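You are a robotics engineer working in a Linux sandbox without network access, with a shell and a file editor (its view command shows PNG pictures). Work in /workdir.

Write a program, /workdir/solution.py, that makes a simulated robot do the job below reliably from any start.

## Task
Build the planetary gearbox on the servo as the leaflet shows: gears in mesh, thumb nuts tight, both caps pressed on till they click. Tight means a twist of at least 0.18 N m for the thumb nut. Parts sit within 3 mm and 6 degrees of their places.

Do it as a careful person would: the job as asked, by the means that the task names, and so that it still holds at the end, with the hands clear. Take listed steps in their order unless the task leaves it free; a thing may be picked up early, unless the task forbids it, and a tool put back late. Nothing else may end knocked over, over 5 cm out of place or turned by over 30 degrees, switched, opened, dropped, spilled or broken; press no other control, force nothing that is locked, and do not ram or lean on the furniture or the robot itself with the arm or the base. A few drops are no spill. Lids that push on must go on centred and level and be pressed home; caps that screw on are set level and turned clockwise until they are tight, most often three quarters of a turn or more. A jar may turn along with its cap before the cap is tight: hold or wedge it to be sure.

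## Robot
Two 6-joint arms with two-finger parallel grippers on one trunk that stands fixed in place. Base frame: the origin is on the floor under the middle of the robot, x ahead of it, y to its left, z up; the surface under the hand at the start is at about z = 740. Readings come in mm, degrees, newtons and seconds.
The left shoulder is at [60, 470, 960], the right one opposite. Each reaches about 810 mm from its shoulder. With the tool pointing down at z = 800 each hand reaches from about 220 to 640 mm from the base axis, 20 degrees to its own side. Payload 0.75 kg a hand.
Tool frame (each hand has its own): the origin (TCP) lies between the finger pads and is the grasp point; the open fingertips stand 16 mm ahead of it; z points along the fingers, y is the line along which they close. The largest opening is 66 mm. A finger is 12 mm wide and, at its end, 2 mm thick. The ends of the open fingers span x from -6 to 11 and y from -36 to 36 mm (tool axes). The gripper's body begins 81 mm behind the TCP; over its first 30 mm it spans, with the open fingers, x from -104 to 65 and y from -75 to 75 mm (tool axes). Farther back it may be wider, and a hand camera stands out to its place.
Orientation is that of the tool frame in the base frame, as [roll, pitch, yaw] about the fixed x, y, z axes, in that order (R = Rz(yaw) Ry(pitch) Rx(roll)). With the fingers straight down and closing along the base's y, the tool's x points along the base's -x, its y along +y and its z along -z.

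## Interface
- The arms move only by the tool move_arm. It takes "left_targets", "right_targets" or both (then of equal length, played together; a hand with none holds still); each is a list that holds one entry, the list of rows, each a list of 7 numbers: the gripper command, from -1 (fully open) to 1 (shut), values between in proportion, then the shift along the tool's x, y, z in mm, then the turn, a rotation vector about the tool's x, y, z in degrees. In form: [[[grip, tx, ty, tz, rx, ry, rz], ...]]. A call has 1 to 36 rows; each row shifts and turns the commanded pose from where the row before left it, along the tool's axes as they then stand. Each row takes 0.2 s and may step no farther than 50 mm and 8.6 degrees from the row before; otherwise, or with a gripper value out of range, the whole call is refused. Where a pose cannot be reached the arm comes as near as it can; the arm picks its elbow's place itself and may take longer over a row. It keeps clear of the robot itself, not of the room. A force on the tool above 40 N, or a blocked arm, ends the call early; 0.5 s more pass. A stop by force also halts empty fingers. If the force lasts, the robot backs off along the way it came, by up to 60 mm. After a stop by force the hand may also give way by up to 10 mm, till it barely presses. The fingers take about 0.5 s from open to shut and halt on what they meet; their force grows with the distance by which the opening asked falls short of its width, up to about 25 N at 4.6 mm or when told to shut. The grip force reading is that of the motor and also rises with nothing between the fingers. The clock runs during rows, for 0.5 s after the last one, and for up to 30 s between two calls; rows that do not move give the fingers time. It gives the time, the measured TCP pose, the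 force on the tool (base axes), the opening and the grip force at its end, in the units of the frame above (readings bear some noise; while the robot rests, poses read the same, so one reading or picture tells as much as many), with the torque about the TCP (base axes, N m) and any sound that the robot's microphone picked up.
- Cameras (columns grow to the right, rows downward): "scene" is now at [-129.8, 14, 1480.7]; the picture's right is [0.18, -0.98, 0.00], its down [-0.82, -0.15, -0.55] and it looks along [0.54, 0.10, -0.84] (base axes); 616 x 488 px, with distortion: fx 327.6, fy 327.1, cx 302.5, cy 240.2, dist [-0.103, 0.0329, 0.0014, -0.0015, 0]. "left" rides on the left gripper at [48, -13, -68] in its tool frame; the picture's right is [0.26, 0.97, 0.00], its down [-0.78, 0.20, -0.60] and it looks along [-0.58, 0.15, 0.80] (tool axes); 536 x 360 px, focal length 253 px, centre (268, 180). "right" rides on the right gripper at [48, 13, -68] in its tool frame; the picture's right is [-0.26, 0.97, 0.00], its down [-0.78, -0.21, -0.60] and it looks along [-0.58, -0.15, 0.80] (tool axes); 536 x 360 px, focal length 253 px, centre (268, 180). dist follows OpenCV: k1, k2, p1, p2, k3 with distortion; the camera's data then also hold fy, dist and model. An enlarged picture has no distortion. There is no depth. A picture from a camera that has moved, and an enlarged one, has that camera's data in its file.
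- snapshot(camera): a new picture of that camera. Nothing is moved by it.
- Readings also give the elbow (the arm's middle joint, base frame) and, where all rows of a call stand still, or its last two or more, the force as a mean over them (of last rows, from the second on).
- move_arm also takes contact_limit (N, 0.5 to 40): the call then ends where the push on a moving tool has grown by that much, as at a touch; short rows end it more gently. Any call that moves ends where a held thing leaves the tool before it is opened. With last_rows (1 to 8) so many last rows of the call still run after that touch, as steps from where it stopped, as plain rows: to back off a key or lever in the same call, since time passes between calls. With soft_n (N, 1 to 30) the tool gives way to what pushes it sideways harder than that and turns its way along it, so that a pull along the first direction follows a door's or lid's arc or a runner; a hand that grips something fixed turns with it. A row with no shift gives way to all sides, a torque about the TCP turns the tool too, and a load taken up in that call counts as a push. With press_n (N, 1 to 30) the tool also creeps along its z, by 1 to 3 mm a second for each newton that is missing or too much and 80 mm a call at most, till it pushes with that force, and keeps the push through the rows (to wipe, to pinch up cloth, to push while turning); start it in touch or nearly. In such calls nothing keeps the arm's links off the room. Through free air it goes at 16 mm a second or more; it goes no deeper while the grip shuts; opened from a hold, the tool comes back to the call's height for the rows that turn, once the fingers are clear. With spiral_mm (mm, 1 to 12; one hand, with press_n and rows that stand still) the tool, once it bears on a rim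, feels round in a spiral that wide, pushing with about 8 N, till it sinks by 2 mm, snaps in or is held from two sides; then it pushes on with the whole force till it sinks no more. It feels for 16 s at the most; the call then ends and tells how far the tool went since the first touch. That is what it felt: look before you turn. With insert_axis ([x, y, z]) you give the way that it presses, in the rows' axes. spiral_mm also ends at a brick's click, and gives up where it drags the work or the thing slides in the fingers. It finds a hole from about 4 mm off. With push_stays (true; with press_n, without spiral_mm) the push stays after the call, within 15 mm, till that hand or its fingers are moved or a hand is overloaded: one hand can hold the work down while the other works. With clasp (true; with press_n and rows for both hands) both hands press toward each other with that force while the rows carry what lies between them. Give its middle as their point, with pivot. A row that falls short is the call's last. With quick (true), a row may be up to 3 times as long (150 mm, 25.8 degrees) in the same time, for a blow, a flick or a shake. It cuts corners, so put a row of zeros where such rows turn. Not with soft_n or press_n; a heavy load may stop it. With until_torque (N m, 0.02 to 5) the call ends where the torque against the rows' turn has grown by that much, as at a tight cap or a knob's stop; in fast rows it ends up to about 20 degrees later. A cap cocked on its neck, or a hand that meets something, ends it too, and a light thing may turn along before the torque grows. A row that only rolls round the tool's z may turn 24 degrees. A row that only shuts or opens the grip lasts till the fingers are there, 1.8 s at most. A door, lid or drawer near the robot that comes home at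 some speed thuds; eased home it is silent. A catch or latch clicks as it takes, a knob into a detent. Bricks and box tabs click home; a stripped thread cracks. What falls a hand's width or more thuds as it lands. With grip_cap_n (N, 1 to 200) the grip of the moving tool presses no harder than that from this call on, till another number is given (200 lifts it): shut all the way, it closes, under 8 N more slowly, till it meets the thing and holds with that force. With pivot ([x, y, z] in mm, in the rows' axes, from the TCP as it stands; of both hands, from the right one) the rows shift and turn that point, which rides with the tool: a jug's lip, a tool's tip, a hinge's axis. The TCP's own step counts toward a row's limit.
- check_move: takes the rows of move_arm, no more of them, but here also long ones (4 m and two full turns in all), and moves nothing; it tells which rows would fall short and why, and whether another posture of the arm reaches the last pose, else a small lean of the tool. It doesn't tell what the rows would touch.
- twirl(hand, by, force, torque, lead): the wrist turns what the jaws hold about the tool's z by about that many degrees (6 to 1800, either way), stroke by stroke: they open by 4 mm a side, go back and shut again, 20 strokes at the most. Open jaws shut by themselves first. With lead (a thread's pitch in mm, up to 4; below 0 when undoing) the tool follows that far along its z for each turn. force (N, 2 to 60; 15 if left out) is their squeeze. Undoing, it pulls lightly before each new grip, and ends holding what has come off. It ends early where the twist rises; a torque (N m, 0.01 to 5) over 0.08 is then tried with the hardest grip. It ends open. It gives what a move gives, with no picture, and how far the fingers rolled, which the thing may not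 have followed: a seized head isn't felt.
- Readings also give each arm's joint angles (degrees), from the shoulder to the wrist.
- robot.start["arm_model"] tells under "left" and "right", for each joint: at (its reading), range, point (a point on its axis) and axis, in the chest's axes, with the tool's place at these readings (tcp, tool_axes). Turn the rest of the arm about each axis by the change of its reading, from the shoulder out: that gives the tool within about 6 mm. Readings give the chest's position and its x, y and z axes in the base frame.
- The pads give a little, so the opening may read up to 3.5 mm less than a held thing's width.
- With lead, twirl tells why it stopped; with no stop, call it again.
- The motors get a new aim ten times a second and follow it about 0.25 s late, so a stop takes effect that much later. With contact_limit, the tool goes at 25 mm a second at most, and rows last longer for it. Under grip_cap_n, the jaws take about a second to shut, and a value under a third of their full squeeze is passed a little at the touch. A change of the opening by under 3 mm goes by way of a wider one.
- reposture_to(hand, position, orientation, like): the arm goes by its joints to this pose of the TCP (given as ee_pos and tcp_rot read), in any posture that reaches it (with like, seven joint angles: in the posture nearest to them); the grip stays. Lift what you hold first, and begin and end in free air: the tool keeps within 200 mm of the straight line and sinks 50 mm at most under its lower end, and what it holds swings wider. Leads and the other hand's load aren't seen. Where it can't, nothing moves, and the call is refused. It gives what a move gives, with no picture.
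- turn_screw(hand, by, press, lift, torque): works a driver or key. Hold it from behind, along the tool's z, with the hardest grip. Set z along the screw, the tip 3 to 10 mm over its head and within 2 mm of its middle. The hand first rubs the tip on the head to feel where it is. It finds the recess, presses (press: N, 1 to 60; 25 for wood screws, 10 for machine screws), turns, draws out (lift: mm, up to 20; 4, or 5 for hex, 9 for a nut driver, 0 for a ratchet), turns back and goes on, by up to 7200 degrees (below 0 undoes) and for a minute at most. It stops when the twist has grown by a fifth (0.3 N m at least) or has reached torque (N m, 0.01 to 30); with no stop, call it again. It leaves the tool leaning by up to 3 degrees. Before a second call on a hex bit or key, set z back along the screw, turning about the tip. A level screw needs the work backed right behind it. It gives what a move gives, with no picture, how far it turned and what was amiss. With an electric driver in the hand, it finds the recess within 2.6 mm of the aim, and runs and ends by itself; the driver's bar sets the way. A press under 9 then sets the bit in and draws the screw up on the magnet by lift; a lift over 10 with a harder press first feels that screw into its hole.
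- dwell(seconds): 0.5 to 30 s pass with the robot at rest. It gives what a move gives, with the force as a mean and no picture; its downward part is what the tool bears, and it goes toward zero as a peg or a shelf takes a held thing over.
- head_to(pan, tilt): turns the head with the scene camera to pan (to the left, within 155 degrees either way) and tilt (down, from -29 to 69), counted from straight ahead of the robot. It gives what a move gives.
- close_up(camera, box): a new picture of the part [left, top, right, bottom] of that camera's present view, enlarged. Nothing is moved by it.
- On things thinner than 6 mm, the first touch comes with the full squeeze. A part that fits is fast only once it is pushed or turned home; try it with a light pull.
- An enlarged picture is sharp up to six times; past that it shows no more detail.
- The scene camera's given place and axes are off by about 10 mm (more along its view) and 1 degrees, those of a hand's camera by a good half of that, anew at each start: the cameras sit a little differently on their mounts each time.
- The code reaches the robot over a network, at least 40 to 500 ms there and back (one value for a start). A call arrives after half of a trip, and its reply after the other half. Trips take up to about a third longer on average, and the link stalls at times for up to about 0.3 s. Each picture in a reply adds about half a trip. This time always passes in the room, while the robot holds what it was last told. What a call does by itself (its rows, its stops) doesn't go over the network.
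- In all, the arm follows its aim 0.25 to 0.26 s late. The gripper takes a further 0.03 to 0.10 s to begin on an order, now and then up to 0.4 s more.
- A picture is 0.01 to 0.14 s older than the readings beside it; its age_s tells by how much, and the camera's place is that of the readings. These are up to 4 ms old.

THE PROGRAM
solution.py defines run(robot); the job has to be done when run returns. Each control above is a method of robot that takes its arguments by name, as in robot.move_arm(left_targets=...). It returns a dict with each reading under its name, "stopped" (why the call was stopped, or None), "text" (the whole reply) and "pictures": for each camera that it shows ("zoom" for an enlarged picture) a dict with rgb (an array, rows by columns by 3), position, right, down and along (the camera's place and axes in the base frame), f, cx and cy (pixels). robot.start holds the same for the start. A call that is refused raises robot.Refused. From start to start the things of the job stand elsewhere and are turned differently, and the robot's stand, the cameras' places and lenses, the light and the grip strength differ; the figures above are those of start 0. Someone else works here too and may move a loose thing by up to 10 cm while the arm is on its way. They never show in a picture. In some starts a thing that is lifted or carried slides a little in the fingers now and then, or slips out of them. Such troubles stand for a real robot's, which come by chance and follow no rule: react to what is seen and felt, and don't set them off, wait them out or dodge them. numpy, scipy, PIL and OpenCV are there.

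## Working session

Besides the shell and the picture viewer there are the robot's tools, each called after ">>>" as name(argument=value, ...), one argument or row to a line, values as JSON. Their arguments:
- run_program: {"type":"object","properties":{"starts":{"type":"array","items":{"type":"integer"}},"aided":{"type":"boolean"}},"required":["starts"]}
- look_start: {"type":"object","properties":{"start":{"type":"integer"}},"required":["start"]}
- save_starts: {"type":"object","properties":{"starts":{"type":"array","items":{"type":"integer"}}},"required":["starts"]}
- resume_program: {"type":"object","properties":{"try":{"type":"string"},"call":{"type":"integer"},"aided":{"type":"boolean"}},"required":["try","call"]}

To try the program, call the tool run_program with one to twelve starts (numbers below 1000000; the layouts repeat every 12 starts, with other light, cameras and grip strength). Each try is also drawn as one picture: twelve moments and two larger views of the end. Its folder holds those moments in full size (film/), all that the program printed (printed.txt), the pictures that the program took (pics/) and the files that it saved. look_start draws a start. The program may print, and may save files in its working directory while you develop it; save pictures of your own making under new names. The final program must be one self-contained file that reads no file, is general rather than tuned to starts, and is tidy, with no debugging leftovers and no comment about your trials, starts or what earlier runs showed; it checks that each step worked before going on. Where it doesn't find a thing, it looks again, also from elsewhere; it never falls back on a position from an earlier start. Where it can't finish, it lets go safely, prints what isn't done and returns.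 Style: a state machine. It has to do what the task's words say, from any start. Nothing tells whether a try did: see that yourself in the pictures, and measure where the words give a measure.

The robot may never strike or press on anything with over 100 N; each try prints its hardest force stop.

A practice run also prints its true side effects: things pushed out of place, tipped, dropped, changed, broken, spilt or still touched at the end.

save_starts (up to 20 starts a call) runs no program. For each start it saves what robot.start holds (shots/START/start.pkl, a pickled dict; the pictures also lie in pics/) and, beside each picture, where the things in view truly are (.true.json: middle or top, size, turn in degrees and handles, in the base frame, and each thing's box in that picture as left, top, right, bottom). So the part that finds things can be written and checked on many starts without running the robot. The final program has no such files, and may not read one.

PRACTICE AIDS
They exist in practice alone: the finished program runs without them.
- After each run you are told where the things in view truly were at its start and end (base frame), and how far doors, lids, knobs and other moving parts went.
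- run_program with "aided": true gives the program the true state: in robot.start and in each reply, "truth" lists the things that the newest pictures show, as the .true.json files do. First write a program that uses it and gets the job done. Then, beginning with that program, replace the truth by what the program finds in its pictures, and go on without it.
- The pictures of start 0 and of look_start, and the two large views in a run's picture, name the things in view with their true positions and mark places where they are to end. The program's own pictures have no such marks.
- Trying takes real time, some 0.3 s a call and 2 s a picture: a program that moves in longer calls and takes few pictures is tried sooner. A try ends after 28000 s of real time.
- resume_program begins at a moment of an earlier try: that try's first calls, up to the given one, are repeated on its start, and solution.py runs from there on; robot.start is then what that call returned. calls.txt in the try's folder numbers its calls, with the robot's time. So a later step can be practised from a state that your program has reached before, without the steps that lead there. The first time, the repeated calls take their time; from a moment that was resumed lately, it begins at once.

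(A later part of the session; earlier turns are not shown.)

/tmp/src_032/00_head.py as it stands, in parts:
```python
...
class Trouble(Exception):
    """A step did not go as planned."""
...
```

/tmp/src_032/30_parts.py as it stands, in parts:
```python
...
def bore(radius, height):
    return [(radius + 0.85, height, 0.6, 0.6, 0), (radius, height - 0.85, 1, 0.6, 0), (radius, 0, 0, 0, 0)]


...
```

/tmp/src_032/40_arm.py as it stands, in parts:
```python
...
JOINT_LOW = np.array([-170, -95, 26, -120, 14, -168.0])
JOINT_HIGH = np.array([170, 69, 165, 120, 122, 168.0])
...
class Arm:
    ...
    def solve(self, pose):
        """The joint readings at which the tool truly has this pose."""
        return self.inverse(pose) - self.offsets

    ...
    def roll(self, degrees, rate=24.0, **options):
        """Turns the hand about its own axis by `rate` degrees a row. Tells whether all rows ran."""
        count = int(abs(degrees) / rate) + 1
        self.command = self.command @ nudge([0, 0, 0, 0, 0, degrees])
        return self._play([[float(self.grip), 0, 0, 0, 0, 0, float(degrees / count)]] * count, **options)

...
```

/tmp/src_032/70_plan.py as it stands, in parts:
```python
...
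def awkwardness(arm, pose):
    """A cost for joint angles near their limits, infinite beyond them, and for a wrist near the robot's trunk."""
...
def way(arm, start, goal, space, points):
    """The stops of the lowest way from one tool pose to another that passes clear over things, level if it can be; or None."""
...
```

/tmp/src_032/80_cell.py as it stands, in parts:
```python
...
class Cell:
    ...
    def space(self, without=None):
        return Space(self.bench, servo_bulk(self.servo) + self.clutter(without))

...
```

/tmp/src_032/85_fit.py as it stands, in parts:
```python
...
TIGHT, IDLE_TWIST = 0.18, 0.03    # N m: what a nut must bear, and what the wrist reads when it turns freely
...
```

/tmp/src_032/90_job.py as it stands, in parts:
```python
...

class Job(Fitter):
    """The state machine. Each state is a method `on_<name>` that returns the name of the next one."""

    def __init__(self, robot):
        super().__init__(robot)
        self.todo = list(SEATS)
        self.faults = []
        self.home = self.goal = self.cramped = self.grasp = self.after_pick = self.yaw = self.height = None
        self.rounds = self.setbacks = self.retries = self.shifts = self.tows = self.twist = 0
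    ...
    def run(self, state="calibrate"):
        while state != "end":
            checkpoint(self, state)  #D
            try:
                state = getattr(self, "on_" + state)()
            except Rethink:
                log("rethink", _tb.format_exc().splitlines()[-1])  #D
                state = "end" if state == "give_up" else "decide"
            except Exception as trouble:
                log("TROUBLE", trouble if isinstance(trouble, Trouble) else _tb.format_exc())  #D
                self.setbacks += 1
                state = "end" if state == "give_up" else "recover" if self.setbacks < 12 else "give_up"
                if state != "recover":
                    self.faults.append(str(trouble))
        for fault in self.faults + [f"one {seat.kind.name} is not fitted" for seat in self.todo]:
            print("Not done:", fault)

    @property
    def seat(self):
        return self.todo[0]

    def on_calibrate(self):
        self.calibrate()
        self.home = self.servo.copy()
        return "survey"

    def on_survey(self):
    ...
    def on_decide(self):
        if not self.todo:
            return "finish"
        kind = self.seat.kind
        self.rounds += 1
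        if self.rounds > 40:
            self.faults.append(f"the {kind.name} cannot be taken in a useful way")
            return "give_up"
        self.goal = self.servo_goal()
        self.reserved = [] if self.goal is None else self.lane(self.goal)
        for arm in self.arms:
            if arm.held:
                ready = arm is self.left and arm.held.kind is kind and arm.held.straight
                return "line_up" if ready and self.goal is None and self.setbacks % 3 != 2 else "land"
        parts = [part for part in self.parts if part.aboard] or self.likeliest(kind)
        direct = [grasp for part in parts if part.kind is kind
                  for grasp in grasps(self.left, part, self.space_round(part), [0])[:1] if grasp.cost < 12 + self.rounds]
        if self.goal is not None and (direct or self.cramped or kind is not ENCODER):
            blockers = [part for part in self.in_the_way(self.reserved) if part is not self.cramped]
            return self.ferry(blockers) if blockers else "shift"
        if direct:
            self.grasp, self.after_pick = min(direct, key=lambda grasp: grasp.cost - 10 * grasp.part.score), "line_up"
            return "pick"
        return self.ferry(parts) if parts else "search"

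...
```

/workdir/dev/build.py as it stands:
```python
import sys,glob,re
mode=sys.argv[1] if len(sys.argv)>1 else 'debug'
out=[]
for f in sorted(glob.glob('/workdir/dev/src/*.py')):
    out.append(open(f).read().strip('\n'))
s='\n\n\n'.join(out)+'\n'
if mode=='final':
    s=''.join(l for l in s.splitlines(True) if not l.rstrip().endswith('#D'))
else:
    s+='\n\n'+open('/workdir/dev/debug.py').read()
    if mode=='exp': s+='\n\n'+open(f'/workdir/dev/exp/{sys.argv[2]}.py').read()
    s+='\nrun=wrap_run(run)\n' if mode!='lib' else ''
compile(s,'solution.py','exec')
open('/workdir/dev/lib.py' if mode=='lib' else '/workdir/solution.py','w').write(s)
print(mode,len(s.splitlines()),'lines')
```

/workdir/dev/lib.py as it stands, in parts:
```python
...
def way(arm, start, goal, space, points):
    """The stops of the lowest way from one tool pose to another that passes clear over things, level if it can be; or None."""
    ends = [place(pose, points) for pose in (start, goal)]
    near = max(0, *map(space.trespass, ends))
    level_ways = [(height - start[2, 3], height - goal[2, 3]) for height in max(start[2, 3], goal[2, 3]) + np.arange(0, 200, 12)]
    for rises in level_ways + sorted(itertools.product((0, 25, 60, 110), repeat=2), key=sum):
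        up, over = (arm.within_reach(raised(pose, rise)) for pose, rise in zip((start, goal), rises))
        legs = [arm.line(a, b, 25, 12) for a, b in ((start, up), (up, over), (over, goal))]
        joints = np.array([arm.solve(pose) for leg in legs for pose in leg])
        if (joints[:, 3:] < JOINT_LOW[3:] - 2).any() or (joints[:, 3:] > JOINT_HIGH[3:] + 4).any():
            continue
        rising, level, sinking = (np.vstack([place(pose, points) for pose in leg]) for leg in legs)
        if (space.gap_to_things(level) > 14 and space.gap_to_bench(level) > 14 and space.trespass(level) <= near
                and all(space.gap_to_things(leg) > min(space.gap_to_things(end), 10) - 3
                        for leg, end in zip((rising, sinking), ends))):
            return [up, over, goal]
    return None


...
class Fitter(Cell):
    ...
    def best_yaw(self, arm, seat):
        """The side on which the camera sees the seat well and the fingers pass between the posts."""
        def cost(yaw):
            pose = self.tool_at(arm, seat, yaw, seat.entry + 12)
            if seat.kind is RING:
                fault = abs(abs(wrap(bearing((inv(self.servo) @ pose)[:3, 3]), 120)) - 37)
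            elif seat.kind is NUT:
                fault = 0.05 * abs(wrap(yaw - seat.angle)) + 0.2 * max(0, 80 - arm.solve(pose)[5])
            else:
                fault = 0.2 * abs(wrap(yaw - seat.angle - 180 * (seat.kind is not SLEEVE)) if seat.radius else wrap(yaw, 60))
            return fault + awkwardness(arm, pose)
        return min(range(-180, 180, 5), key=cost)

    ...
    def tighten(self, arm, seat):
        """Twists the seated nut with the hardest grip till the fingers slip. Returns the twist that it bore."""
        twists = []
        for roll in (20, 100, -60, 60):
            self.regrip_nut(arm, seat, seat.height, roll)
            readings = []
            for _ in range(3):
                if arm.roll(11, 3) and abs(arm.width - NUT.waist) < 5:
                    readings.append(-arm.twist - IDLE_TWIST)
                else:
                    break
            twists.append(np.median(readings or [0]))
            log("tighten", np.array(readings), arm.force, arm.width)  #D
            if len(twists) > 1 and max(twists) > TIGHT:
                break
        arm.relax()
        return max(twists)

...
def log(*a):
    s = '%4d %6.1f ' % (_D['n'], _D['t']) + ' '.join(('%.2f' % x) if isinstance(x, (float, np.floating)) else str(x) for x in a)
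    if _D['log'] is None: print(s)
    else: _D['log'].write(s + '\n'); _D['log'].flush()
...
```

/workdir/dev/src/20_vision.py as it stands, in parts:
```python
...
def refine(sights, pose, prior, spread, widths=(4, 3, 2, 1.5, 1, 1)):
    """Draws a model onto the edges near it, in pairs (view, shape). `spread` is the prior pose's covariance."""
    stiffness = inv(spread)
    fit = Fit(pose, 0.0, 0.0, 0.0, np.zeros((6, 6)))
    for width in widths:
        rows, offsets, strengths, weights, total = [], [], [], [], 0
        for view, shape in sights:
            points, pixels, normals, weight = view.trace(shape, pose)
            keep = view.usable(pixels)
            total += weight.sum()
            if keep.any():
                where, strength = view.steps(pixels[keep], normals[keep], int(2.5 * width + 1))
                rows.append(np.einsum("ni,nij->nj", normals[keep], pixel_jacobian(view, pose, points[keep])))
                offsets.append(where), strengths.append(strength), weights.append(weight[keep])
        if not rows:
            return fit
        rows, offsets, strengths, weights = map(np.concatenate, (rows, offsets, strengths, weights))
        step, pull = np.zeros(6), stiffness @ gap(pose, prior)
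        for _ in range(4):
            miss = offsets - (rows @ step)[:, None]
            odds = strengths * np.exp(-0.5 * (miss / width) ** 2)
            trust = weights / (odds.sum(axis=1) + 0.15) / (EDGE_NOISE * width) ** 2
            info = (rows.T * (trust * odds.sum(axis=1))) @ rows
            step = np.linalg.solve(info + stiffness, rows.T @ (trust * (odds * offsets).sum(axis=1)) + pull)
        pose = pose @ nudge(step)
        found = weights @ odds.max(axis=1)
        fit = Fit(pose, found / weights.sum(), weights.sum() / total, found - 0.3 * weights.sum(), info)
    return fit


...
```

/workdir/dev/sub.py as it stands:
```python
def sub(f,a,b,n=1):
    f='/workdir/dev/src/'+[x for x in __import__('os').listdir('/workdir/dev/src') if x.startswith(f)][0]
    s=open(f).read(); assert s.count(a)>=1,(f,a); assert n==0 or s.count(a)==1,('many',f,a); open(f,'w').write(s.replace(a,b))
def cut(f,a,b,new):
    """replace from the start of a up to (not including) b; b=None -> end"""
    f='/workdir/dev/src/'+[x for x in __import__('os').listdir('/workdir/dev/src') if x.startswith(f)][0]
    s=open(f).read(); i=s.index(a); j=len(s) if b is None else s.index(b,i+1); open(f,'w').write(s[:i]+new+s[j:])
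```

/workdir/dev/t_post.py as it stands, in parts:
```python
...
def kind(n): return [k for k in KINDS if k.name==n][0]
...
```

```bash
cd /workdir/dev; grep -E "survey .*planet|TROUBLE|hindr|grasp |inspect|shifted|rethink|tow" ../runs/028_start147/log.txt | sed -E 's/survey .*(planet [^;]*;).*/survey ..\1/' | cut -c1-200 | sed -n 1,48p
```

```text
  50   79.0 survey ..planet [658. 159. 757.] 0.65;
  63  125.5 shifted [-42.27  29.92   0.  ] [-41.67  35.86   0.  ] [-3.   7.4 -0.4] [('gearbox s', [460.0, 151.0, 794.0], 0, 19.0)] [('ring gear', [533.0, 300.0, 758.0], 0, -131.0)]
  80  142.6 survey ..planet [607. 428. 757.] 0.66;
  92  182.0 shifted [-1.29 12.1   0.  ] [-6.07  8.93  0.  ] [ 6.2 -7.2 -6.9] [('gearbox s', [455.0, 160.0, 794.0], 1, 18.0)] [('ring gear', [533.0, 301.0, 758.0], 0, -131.0)]
 109  198.9 survey ..planet [659. 161. 757.] 0.66;
 109  198.9 grasp left ring gear [535.77 300.01 754.61] -19.64 0 0.28 line_up
 112  212.5 inspect ring gear 0.70 moved [ 0.02 -0.04 -0.08] lean 0.13 z -0.46 ('ring gear', [533.0, 301.0, 758.0], 0, -131.0)
 132  243.1 grasp left flanged bush [408.32 391.8  756.96] -12.62 0 0.23 line_up
 135  248.1 inspect flanged bush 0.78 moved [1.33 0.97 0.44] lean 0.43 z 0.16 ('flanged b', [407.0, 394.0, 760.0], 0, 160.0)
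 156  283.8 grasp left flanged bush [327.08 140.68 748.07] -20.94 0 1.09 line_up
 159  291.7 inspect flanged bush 0.81 moved [-0.15 -0.56  0.9 ] lean 0.61 z -8.27 ('flanged b', [324.0, 143.0, 751.0], 0, -53.0)
 176  321.0 grasp left flanged bush [286.55 304.25 748.08] -51.16 0 2.17 line_up
 179  327.8 inspect flanged bush 0.81 moved [ 0.36 -0.67  0.69] lean 0.65 z -8.48 ('flanged b', [284.0, 306.0, 751.0], 0, 44.0)
 196  355.5 grasp left planet gear [607.6  429.94 757.44] 70.84 0 2.45 line_up
 199  363.4 inspect planet gear 0.61 moved [0.93 0.99 0.93] lean 1.44 z 1.12 ('planet ge', [607.0, 432.0, 760.0], 0, -46.0)
 215  390.8 grasp left planet gear [757.52 402.32 748.38] -170.53 -34 11.07 land
 219  405.6 inspect planet gear 0.60 moved [1.25 0.37 0.14] lean 1.00 z -8.71 ('planet ge', [757.0, 404.0, 751.0], 0, 73.0)
 226  416.9 TROUBLE the fingers missed the planet gear
 241  431.3 survey ..planet [659. 161. 757.] 0.65;
 241  431.3 grasp left planet gear [658.86 161.4  757.42] -27.25 24 4.46 land
 244  444.4 inspect planet gear 0.69 moved [ 0.27 -0.21  0.11] lean 0.61 z 0.28 ('planet ge', [657.0, 163.0, 760.0], 0, -117.0)
 258  468.1 grasp left planet gear [590.   300.   757.24] -17.76 0 0.18 line_up
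 261  471.2 inspect planet gear 0.65 moved [1.05 0.31 1.16] lean 0.83 z 1.16 ('planet ge', [589.0, 302.0, 760.0], 0, -116.0)
 282  509.1 hindrances planet gear [852.35 408.14 748.35] [] False
 282  509.1 TROUBLE the planet gear cannot be brought within reach
 323  587.8 TROUBLE there is no clear way for the hand
 356  647.4 hindrances planet gear [1944.2  -762.85  751.94] [] False
 356  647.4 TROUBLE the planet gear cannot be brought within reach
 392  712.2 grasp left planet gear [518.1  505.8  752.26] -283.69 -66 64.33 land
 395  721.4 inspect planet gear 0.00 moved [26.25 54.18 -1.59] lean 0.08 z -6.58
 395  721.4 TROUBLE the planet gear is not where it was seen
 429  787.7 hindrances planet gear [1960.58 -779.02  752.04] [] False
 429  787.7 TROUBLE the planet gear cannot be brought within reach
 465  853.3 grasp left planet gear [533.14 501.32 753.21] -252.07 -66 54.36 land
 468  864.0 inspect planet gear 0.16 moved [ 6.77 13.04 19.54] lean 28.14 z 16.80
 468  864.0 TROUBLE the planet gear is not where it was seen
 508  942.5 TROUBLE there is no clear way for the hand
 547 1016.9 TROUBLE there is no clear way for the hand
 586 1086.6 TROUBLE there is no clear way for the hand
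```

```bash
cd /workdir/dev; cat > /tmp/e.py <<'E'
from sub import *
sub('85','''            return fault + awkwardness(arm, pose)
''','''            return fault + awkwardness(arm, pose) + 0.5 * max(0, abs(arm.solve(pose)[5]) - 138)
''')
sub('85','''"""The side on which the camera sees the seat well and the fingers pass between the posts."""''','''"""The side on which the camera sees the seat well, the fingers pass between the posts and the wrist can twist."""''')
sub('70','''    near = max(0, *map(space.trespass, ends))
''','''    near = max(0, *map(space.trespass, ends))
    low, high = np.minimum(JOINT_LOW, arm.solve(start)) - 2, np.maximum(JOINT_HIGH + 2, arm.solve(start)) + 2
''')
sub('70','''        if (joints[:, 3:] < JOINT_LOW[3:] - 2).any() or (joints[:, 3:] > JOINT_HIGH[3:] + 4).any():
''','''        if ((joints < low) | (joints > high))[:, 3:].any():
''')
sub('85','''            for _ in range(3):
                if arm.roll(11, 3)''','''            for _ in range(4):
                if arm.roll(11, 3)''')
sub('85','''            twists.append(np.median(readings or [0]))
''','''            twists.append(sorted(readings + [0, 0])[-2])
''')
sub('85','''Returns the twist that it bore."""''','''Returns a twist that it bore twice."""''')
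sub('85','''if len(twists) > 1 and max(twists) > TIGHT:''','''if len(twists) > 1 and max(twists) > 1.15 * TIGHT:''')
cut('90','''            except Rethink:''','''    @property
    def seat''','''            except Exception as trouble:
                log("TROUBLE", trouble if isinstance(trouble, Trouble) else _tb.format_exc()) if not isinstance(trouble, Rethink) else log("rethink", trouble)  #D
                state = self.state_after(trouble)
        for fault in self.faults + [f"one {seat.kind.name} is not fitted" for seat in self.todo]:
            print("Not done:", fault)

    def state_after(self, trouble):
        if isinstance(trouble, Rethink) and self.setbacks < PATIENCE:
            return "decide"
        print("Setback:", trouble)
        self.setbacks += 1
        return "recover" if self.setbacks < PATIENCE else "give_up" if self.setbacks < PATIENCE + 4 else "end"

''')
sub('90','''            self.faults.append(f"the {kind.name} cannot be taken in a useful way")
            return "give_up"
''','''            self.setbacks = PATIENCE
            raise Trouble(f"the {kind.name} cannot be taken in a useful way")
''')
sub('90','''class Job(Fitter):''','''PATIENCE = 12    # so many setbacks with one part end the job


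class Job(Fitter):''')
E
./py.sh /tmp/e.py; sed -n 1,45p src/90_job.py; grep -hE "rethink .*(swung|shifted)" ../runs/02[789]_start*/log.txt ../runs/03[01]*/log.txt | sed -E 's/^ *[0-9]+ +[0-9.]+ //' | sort | uniq -c; cat t_load.py
```

```text
# ---------------------------------------------------------------- the job

PATIENCE = 12    # so many setbacks with one part end the job


class Job(Fitter):
    """The state machine. Each state is a method `on_<name>` that returns the name of the next one."""

    def __init__(self, robot):
        super().__init__(robot)
        self.todo = list(SEATS)
        self.faults = []
        self.home = self.goal = self.cramped = self.grasp = self.after_pick = self.yaw = self.height = None
        self.rounds = self.setbacks = self.retries = self.shifts = self.tows = self.twist = 0
        self.brought = False

    def run(self, state="calibrate"):
        while state != "end":
            checkpoint(self, state)  #D
            try:
                state = getattr(self, "on_" + state)()
            except Exception as trouble:
                log("TROUBLE", trouble if isinstance(trouble, Trouble) else _tb.format_exc()) if not isinstance(trouble, Rethink) else log("rethink", trouble)  #D
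                state = self.state_after(trouble)
        for fault in self.faults + [f"one {seat.kind.name} is not fitted" for seat in self.todo]:
            print("Not done:", fault)

    def state_after(self, trouble):
        if isinstance(trouble, Rethink) and self.setbacks < PATIENCE:
            return "decide"
        print("Setback:", trouble)
        self.setbacks += 1
        return "recover" if self.setbacks < PATIENCE else "give_up" if self.setbacks < PATIENCE + 4 else "end"

    @property
    def seat(self):
        return self.todo[0]

    def on_calibrate(self):
        self.calibrate()
        self.home = self.servo.copy()
        return "survey"

    def on_survey(self):
        self.survey()
from t_post import *
for f in sorted(glob.glob('/workdir/runs/%s/dbg/*load.pkl'%sys.argv[1])):
    v,d=loadview(f,np.full(3,150.)); k=kind(d['kind'])
    if sys.argv[2] not in k.name: continue
    lp=d['mount']@d['prior']; grip=frame(place(inv(lp),(0,0,12)),lp[:3,:3].T); prior=d['prior']
    fit=search(v,k.shape,[prior@frame((0,0,s)) for s in (-3,0,3)],doubt([2,.5,2,1,3,3],grip),6)[0]
    print(f[14:],k.name,'%.2f %.0f'%(fit.score,fit.evidence),carry_over(inv(grip))@gap(prior,fit.pose))
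```

```bash
cd /workdir/dev; sed -n 126,285p src/20_vision.py; sed -n 1,50p src/50_calib.py
```

```text
    def usable(self, pixels):
        inside = ((pixels > 2) & (pixels < self.size - 3)).all(axis=1)
        u, v = np.clip(pixels, 0, self.size - 1).astype(int).T
        return inside & (self.free[v, u] > 0)

    def trace(self, shape, pose):
        """The shape's edges at a pose: model points, pixels, normals in the picture, weights."""
        points, tangents, weights = shape.edges(inv(pose)[:3, 3])
        pixels = self.project(place(pose, points))
        along = self.project(place(pose, points + 0.01 * tangents)) - pixels
        normals = along[:, ::-1] * [1, -1] / norm(along, axis=1)[:, None]
        return points, pixels, normals, weights

    def steps(self, pixels, normals, reach):
        """Places and strengths (0 to 1) of the colour steps along each normal."""
        offsets = np.arange(-reach - 1.5, reach + 1.6, 0.5)
        line = pixels[:, None] + offsets[:, None] * normals[:, None]
        across = 1.5 * normals[:, None, ::-1] * [1, -1]
        tone = sum(cv2.remap(self.tone, (line + k * across).astype(np.float32), None, cv2.INTER_LINEAR,
                             borderMode=cv2.BORDER_REPLICATE) for k in (-1, 0, 1)) / 3
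        slope = norm(tone[:, 4:] - tone[:, :-4], axis=2) / 2
        left, mid, right = slope[:, :-2], slope[:, 1:-1], slope[:, 2:]
        peak = (mid >= left) & (mid > right)
        where = offsets[3:-3] + 0.25 * (left - right) / np.where(peak, left - 2 * mid + right, -1)
        return where, peak * mid ** 2 / (mid ** 2 + EDGE_SLOPE ** 2)

    def slopes(self):
        """Edge strength at half size for eight directions of the normal."""
        if self._slopes is None:
            small = cv2.resize(self.tone, None, fx=0.5, fy=0.5, interpolation=cv2.INTER_AREA)
            gx, gy = (cv2.Sobel(small, cv2.CV_32F, *order, scale=1 / 16) for order in ((1, 0), (0, 1)))
            xx, xy, yy = ((a * b).sum(axis=2) for a, b in ((gx, gx), (gx, gy), (gy, gy)))
            power = xx + yy
            strength = power / (power + EDGE_SLOPE ** 2) * self.free[::2, ::2]
            maps = []
            for angle in np.arange(8) * np.pi / 8:
                c, s = np.cos(angle), np.sin(angle)
                share = (c * c * xx + 2 * c * s * xy + s * s * yy) / (power + 1e-9)
                maps.append(cv2.GaussianBlur((strength * share ** 4).astype(np.float32), (0, 0), 1.0))
            self._slopes = np.array(maps)
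        return self._slopes

    def focus(self, colour, margin):
        """Lets searches start only from edges within so many pixels of a colour."""
        self._slopes = self.slopes() * cv2.dilate(self.coloured(colour), disc(margin))[::2, ::2]

    def slide(self, pixels, normals, weights, reach):
        """Edge score of an outline for every shift of up to `reach` pixels, in steps of two."""
        half = int(reach / 2) + 1
        maps = self.slopes()
        bins = np.round(np.arctan2(normals[:, 1], normals[:, 0]) * 8 / np.pi).astype(int) % 8
        corners = np.round((pixels - 0.5) / 2).astype(int) - half
        score = np.zeros((2 * half + 1, 2 * half + 1), np.float32)
        for (u, v), direction, weight in zip(corners.tolist(), bins.tolist(), weights.tolist()):
            if min(u, v) > -2 * half:
                window = maps[direction, max(v, 0):v + 2 * half + 1, max(u, 0):u + 2 * half + 1]
                score[max(-v, 0):, max(-u, 0):][:window.shape[0], :window.shape[1]] += weight * window
        return score / weights.sum(), half


def camera_pose(picture):
    u, _, v = np.linalg.svd(np.array([picture["right"], picture["down"], picture["along"]]).T)
    return frame(picture["position"], u @ v)


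class Camera:
    """One of the robot's cameras."""

    def __init__(self, robot, name, picture):
        self.robot, self.name = robot, name
        self.focal, self.centre = picture["f"], np.array([picture["cx"], picture["cy"]])
        self.size = np.array(picture["rgb"].shape[1::-1])
        self.grey = np.full(3, 180.0)

    def look(self, eye, point=None, radius=0.0):
        """The whole picture, or a close-up that holds a ball round a point."""
        middle, half = self.size / 2, self.size / 2
        if point is not None:
            x, y, z = place(inv(eye), point)
            half = half * np.clip(2 * radius * self.focal / max(z, 1) / self.size[1], 1 / 6, 1)
            middle = np.clip(np.array([x, y]) / max(z, 1) * self.focal + self.centre, half, self.size - half)
        box = [*map(float, middle - half), *map(float, middle + half)]
        return View(self.robot.close_up(camera=self.name, box=box)["pictures"]["zoom"], eye, self.grey)


def pixel_jacobian(view, pose, points):
    """How the pixels of model points move with a small motion of the model: (points, 2, 6)."""
    seen = place(pose, points)
    lens = np.zeros((len(points), 2, 3))
    lens[:, 0, 0] = lens[:, 1, 1] = 1
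    lens[:, :, 2] = -seen[:, :2] / seen[:, 2:]
    shift = lens * (view.f / seen[:, 2])[:, None, None] @ pose[:3, :3]
    return np.concatenate([shift, np.radians(np.cross(points[:, None], shift))], axis=2)


class Fit:
    """A model's pose in the camera's axes and how surely it is known (`info`).

    `share` of the model's edges are in view, `score` of those are found, and `evidence` sums up for and against.
    """

    def __init__(self, pose, score, share, evidence, info):
        self.pose, self.score, self.share, self.evidence, self.info = pose, score, share, evidence, info


def refine(sights, pose, prior, spread, widths=(4, 3, 2, 1.5, 1, 1)):
    """Draws a model onto the edges near it, in pairs (view, shape). `spread` is the prior pose's covariance."""
    stiffness = inv(spread)
    fit = Fit(pose, 0.0, 0.0, 0.0, np.zeros((6, 6)))
    for width in widths:
        rows, offsets, strengths, weights, total = [], [], [], [], 0
        for view, shape in sights:
            points, pixels, normals, weight = view.trace(shape, pose)
            keep = view.usable(pixels)
            total += weight.sum()
            if keep.any():
                where, strength = view.steps(pixels[keep], normals[keep], int(2.5 * width + 1))
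                rows.append(np.einsum("ni,nij->nj", normals[keep], pixel_jacobian(view, pose, points[keep])))
                offsets.append(where), strengths.append(strength), weights.append(weight[keep])
        if not rows:
            return fit
        rows, offsets, strengths, weights = map(np.concatenate, (rows, offsets, strengths, weights))
        step, pull = np.zeros(6), stiffness @ gap(pose, prior)
        for _ in range(4):
            miss = offsets - (rows @ step)[:, None]
            odds = strengths * np.exp(-0.5 * (miss / width) ** 2)
            trust = weights / (odds.sum(axis=1) + 0.15) / (EDGE_NOISE * width) ** 2
            info = (rows.T * (trust * odds.sum(axis=1))) @ rows
            step = np.linalg.solve(info + stiffness, rows.T @ (trust * (odds * offsets).sum(axis=1)) + pull)
        pose = pose @ nudge(step)
        found = weights @ odds.max(axis=1)
        fit = Fit(pose, found / weights.sum(), weights.sum() / total, found - 0.3 * weights.sum(), info)
    return fit


def search(view, shape, poses, spread, reach, keep=3):
    """Finds a model up to `reach` mm across the view from one of the poses. Best fit first."""
    stiffness = inv(spread)
    leads = []
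    for pose in poses:
        points, pixels, normals, weights = view.trace(shape, pose)
        pick = slice(None, None, max(1, len(points) // 250))
        score, half = view.slide(pixels[pick], normals[pick], weights[pick], reach * view.f / pose[2, 3])
        peaks = np.argwhere(score == cv2.dilate(score, np.ones((5, 5))))
        for v, u in peaks[np.argsort(-score[tuple(peaks.T)])[:keep]]:
            leads.append((score[v, u], pose, 2.0 * (np.array([u, v]) - half), points[pick]))
    fits = []
    for _, prior, shift, points in sorted(leads, key=lambda lead: -lead[0])[:keep]:
        pose, goal = prior, view.project(place(prior, points)) + shift
        for _ in range(2):
            rows = pixel_jacobian(view, pose, points).reshape(-1, 6) / np.sqrt(len(points))
            miss = (goal - view.project(place(pose, points))).ravel() / np.sqrt(len(points))
            pose = pose @ nudge(np.linalg.solve(rows.T @ rows + stiffness, rows.T @ miss + stiffness @ gap(pose, prior)))
        fits.append(refine([(view, shape)], pose, prior, spread))
    return sorted(fits, key=lambda fit: -fit.evidence)
# ---------------------------------------------------------------- calibration

MOUNT_DOUBT = [4, 4, 8, 0.5, 0.5, 0.5]
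SCENE_DOUBT = [8, 8, 16, 1, 1, 1]
OFFSET_DOUBT = np.array([1, 1.5, 1.5, 3, 2.5, 2.5])


def scaled(pose, factor):
    """A pose in a camera's axes, moved along its line of sight."""
    return frame(pose[:3, 3] * factor, pose[:3, :3])


def fit_fingers(sights, mount):
    """The tool's pose in the camera's axes, from pictures of the open and the half shut fingers."""
    prior, spread = inv(mount), doubt(MOUNT_DOUBT, mount)
    view, shape = sights[0]
    leads = search(view, shape, [scaled(prior, factor) for factor in np.arange(0.76, 1.27, 0.03)], spread, 14, keep=8)
    fits = [refine(sights, lead.pose, prior, spread, (8, 6, 4, 3, 2, 1.5, 1, 1)) for lead in leads]
    return max(fits, key=lambda fit: fit.score)


def fit_servo(view, poses, shape, spread, reach):
    """The best fit of the servo near poses that are given in the base frame."""
    fits = search(view, shape, [inv(view.eye) @ pose for pose in poses], spread, reach)
    fits = [refine([(view, shape)], fit.pose, fit.pose, spread, (5, 3, 2, 1.5, 1, 1)) for fit in fits[:2]]
    return max(fits, key=lambda fit: fit.score * fit.share)


def plate_colour(view, servo):
    """The colour that the servo's grey plate has in a picture."""
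    pixels = view.pixels(place(servo, drum((56, PLATE_TOP), (60, PLATE_TOP), (69, PLATE_TOP))))
    columns, rows = pixels[view.usable(pixels)].round().astype(int).T
    return np.median(view.rgb[rows, columns], axis=0)


def viewpoints(arm, target, count):
    """Tool poses from which the hand's camera sees a point, with joint angles as unlike as can be."""
    toward, found = bearing(target - arm.shoulder), []
    for swing, reach, height, tilt, roll in itertools.product(
            range(-24, 25, 8), range(340, 620, 40), (100, 160), (0, 15, 30), range(-120, 121, 30)):
        point = np.r_[arm.shoulder[:2] + polar(reach, toward + swing), target[2] + height]
        if 260 < point[0] < target[0] + 20:
            pose = arm.stance(point, tilt, roll)
            x, y, z = place(inv(pose @ arm.mount), target)
            if 150 < z < 380 and abs(x) < 0.3 * z and -0.4 < y / z < -0.1 and arm.reaches(pose, 12):
                found.append(pose)
    joints = np.array([arm.solve(pose) * [3, 2, 1.5, 1, 1.5, 0.8] for pose in found])
    chosen = [int(np.argmin([norm(pose[:3, 3] - target) for pose in found]))]
    while len(chosen) < count:
        chosen.append(int(norm(joints[:, None] - joints[chosen], axis=2).min(axis=1).argmax()))
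```

```bash
cd /workdir/runs; grep -h "TROUBLE" 028_start*/log.txt 029_start*/log.txt 03[01]_start*/log.txt | sed -E 's/^ *[0-9]+ +[0-9.]+ //' | sort | uniq -c | sort -rn; grep -l "no clear way" 0{28,29,30,31}_start*/log.txt; for f in $(grep -l "no clear way" 0{29,30,31}_start*/log.txt); do echo $f; grep -B4 "no clear way" $f | cut -c1-170 | head -24; done
```

```text
     57 TROUBLE test drop
     15 TROUBLE the thumb nut does not catch its thread
      9 TROUBLE the thumb nut is not where it was seen
      9 TROUBLE the left arm was stopped on its way
      8 TROUBLE the cover does not go on
      7 TROUBLE the planet gear is not on its post
      6 TROUBLE the spacer sleeve is not on its post
      5 TROUBLE there is no clear way for the hand
      5 TROUBLE the planet gear is not where it was seen
      5 TROUBLE the flanged bush is not on its post
      5 TROUBLE no planet gear is to be seen
      4 TROUBLE the thumb nut is not on its post
      3 TROUBLE the thumb nut cannot be brought within reach
      3 TROUBLE the planet gear cannot be brought within reach
      3 TROUBLE the encoder cap is not on its post
      2 TROUBLE the right arm was stopped on its way
      2 TROUBLE the magnet cap is not on its post
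      2 TROUBLE the left hand is held off its aim
      2 TROUBLE the flanged bush is not where it was seen
      1 TROUBLE the sun gear is not on its post
      1 TROUBLE the spacer sleeve is not where it was seen
      1 TROUBLE the spacer sleeve cannot be brought within reach
      1 TROUBLE the servo is not where it was
      1 TROUBLE the ring gear is not on its post
      1 TROUBLE the fingers missed the thumb nut
      1 TROUBLE the fingers missed the planet gear
      1 TROUBLE the encoder cap is not where it was seen
      1 TROUBLE the cover is not on its post
028_start147/log.txt
029_start126/log.txt
029_start126/log.txt
1007 1851.5    settle [ 1.85 -1.23 -0.18] 0.38 [ 0.18 -0.31  0.59 -0.23  0.01  0.14] [-1  1 -1  1 -1 -1]
1008 1852.8    settle [ 0.61  0.69 -1.02] 0.26 [ 0.16 -0.18  0.15 -0.22 -0.11  0.32] [ 1 -1  1  1 -1 -1]
1009 1854.1 gripped 42.60 33.00 [0.9  0.63 1.09 0.21 0.17 0.1 ]
1010 1856.5 == line_up
1011 1857.5 TROUBLE there is no clear way for the hand
```

```bash
cd /workdir/runs; grep -A14 "no clear way" 029_start126/log.txt | cut -c1-200; grep -B12 "no clear way" 029_start126/log.txt | cut -c1-200 | head -8;  grep -c "does not catch" 0{28,29}_start*/log.txt | tr '\n' ' '; grep -B9 "left arm was stopped" 028_start*/log.txt | cut -c1-220 | head -60
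```

```text
1011 1857.5 TROUBLE there is no clear way for the hand
1011 1857.5 == recover
1014 1860.8 == survey
1017 1867.7 track servo 0.66 1.00 [ 2.11  0.34 -2.39  0.24  0.25 -0.02]
1018 1867.7 board 0.96 1.00 [541.88 106.29 745.19] -3.53
1024 1867.7 survey
1024 1867.7 == decide
1024 1867.7 == land
1024 1867.7 landing 23.52 [338.   348.   736.12] [ 44.51  37.19 110.27 -31.23  69.28 154.56]
1027 1879.0 load 0.63 0.81 shift [-0.27  0.13 -0.36 -0.74 -1.02  0.03] pose [-0.02  0.02  1.    0.42  0.05  5.56]
1028 1881.0    settle [ 0.86 -0.85  0.03] 0.38 [ 0.03  0.03  0.14 -0.03  0.1  -0.18] [-1  1  1 -1 -1  1]
1029 1882.9 put down [ 1.03 -1.86 -1.41  0.24  0.53 -0.41] [-3.8  1.2  8.5]
1031 1886.4 == decide
1031 1886.4 == pick
1031 1886.4 grasp left encoder cap [339.88 346.12 758.01] -59.64 -90 19.02 land
 998 1830.8 == pick
 998 1830.8 grasp left encoder cap [361.99 -26.78 744.5 ] -58.70 0 0.11 line_up
1001 1841.0 inspect encoder cap 0.72 moved [-1.28 -0.6   0.88] lean 178.72 z 8.77
1002 1843.6    settle [ 0.61  0.95 -1.04] 0.20 [ 0.05 -0.1  -0.01  0.13 -0.03 -0.06] [ 1  1  1 -1 -1  1]
1003 1845.3    settle [-1.54  0.04 -1.6 ] 0.25 [-0.08 -0.13 -0.04 -0.13 -0.02  0.04] [ 1  1  1  1 -1 -1]
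1004 1847.0    settle [-0.11 -1.5   1.74] 0.31 [-0.01 -0.03  0.41 -0.21 -0.22  0.24] [-1 -1 -1  1 -1 -1]
1005 1848.6    settle [-0.13  0.46 -2.22] 0.14 [ 0.05 -0.03 -0.38 -0.1   0.45 -0.03] [-1  1  1  1 -1 -1]
1006 1850.1    settle [-1.1   1.79 -1.37] 0.50 [ 0.07 -0.   -0.26 -0.2  -0.18  0.02] [-1 -1  1  1 -1 -1]
028_start140/log.txt:0 028_start141/log.txt:0 028_start142/log.txt:0 028_start143/log.txt:0 028_start144/log.txt:0 028_start145/log.txt:0 028_start146/log.txt:0 028_start147/log.txt:0 028_start148/log.txt:0 028_start149/log.txt:1 028_start150/log.txt:0 028_start151/log.txt:0 029_start117/log.txt:0 029_start120/log.txt:0 029_start122/log.txt:0 029_start123/log.txt:11 029_start126/log.txt:0 029_start128/log.txt:3 028_start148/log.txt-  72  113.2    settle [ 1.52 -1.69  1.26] 0.51 [ 0.09  0.05  0.33 -0.48  0.06  0.2 ] [-1  1  1 -1 -1  1]
028_start148/log.txt-  73  114.2    settle [-0.97  0.88 -0.73] 0.25 [ 0.11  0.05 -0.23 -0.2   0.26  0.21] [ 1  1  1 -1 -1  1]
028_start148/log.txt-  74  116.2    settle [ 1.62 -0.68  0.82] 0.30 [0.18 0.05 0.13 0.09 0.22 0.05] [-1  1 -1 -1 -1  1]
028_start148/log.txt-  75  117.2    settle [ 1.31 -0.47  0.51] 0.31 [0.19 0.04 0.09 0.02 0.24 0.01] [ 1  1  1 -1 -1  1]
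028_start148/log.txt-  76  118.5 gripped 13.50 32.70 [-0.66 -0.37  0.19  0.23  0.1  -0.17]
028_start148/log.txt-  77  120.7 == land
028_start148/log.txt-  77  120.7 landing 2.75 [326.   240.   738.33] [ 39.14  52.85  76.46   2.12 101.18   2.16]
028_start148/log.txt-  80  126.4 load 0.81 0.54 shift [-0.75  0.14 -0.58 -0.04  2.55 -0.54] pose [  0.9   -0.01  -0.45 -19.37   0.32  22.28]
028_start148/log.txt-  81  127.7   >> move_arm stopped in row 2 (left hand): the force on the tool passed its limit at 40 N (the readings are from after the stop); the commanded pose is now the measured one
028_start148/log.txt:  81  127.7 TROUBLE the left arm was stopped on its way
--
028_start150/log.txt- 271  469.8 load 0.65 0.66 shift [-0.35  0.1   0.62 -0.67 -0.13  0.04] pose [ 0.01 -0.01 -1.    0.33  0.31 30.33]
028_start150/log.txt- 272  469.8 servo 0.62 0.58 shift [-0.16  0.07  0.94  0.25 -0.11  0.12]
028_start150/log.txt- 273  472.7    settle [ 0.87 -0.64 -1.44] 0.20 [ 0.06 -0.37  0.37 -0.18 -0.07  0.04] [-1  1  1  1 -1 -1]
028_start150/log.txt- 274  473.9    settle [ 0.44 -0.11 -1.82] 0.24 [ 0.07 -0.35  0.26 -0.15 -0.08  0.04] [-1 -1  1  1 -1 -1]
028_start150/log.txt- 274  473.9 == lower
028_start150/log.txt- 275  475.9 lower planet gear 65.18 0.00 foot [ 0.1   0.83 64.91] lean 0.11 [0.5 0.4 0.7] 18.90
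028_start150/log.txt- 276  477.8 lower planet gear 55.91 0.00 foot [ 0.44 -1.1  54.59] lean 0.05 [-0.2  0.3  2.6] 18.90
028_start150/log.txt- 277  479.8 lower planet gear 46.00 0.00 foot [-0.03 -0.74 48.78] lean 0.07 [-1.5  1.5  8.9] 18.90
028_start150/log.txt- 279  482.4   >> move_arm stopped in row 3 (left hand): the held thing left the tool; the commanded pose is now the measured one
028_start150/log.txt: 279  482.4 TROUBLE the left arm was stopped on its way
```

```bash
cd /workdir/dev; python3 build.py lib; python3 build.py debug; cp -r src /tmp/src_033
```

```text
lib 2372 lines
debug 2374 lines
```

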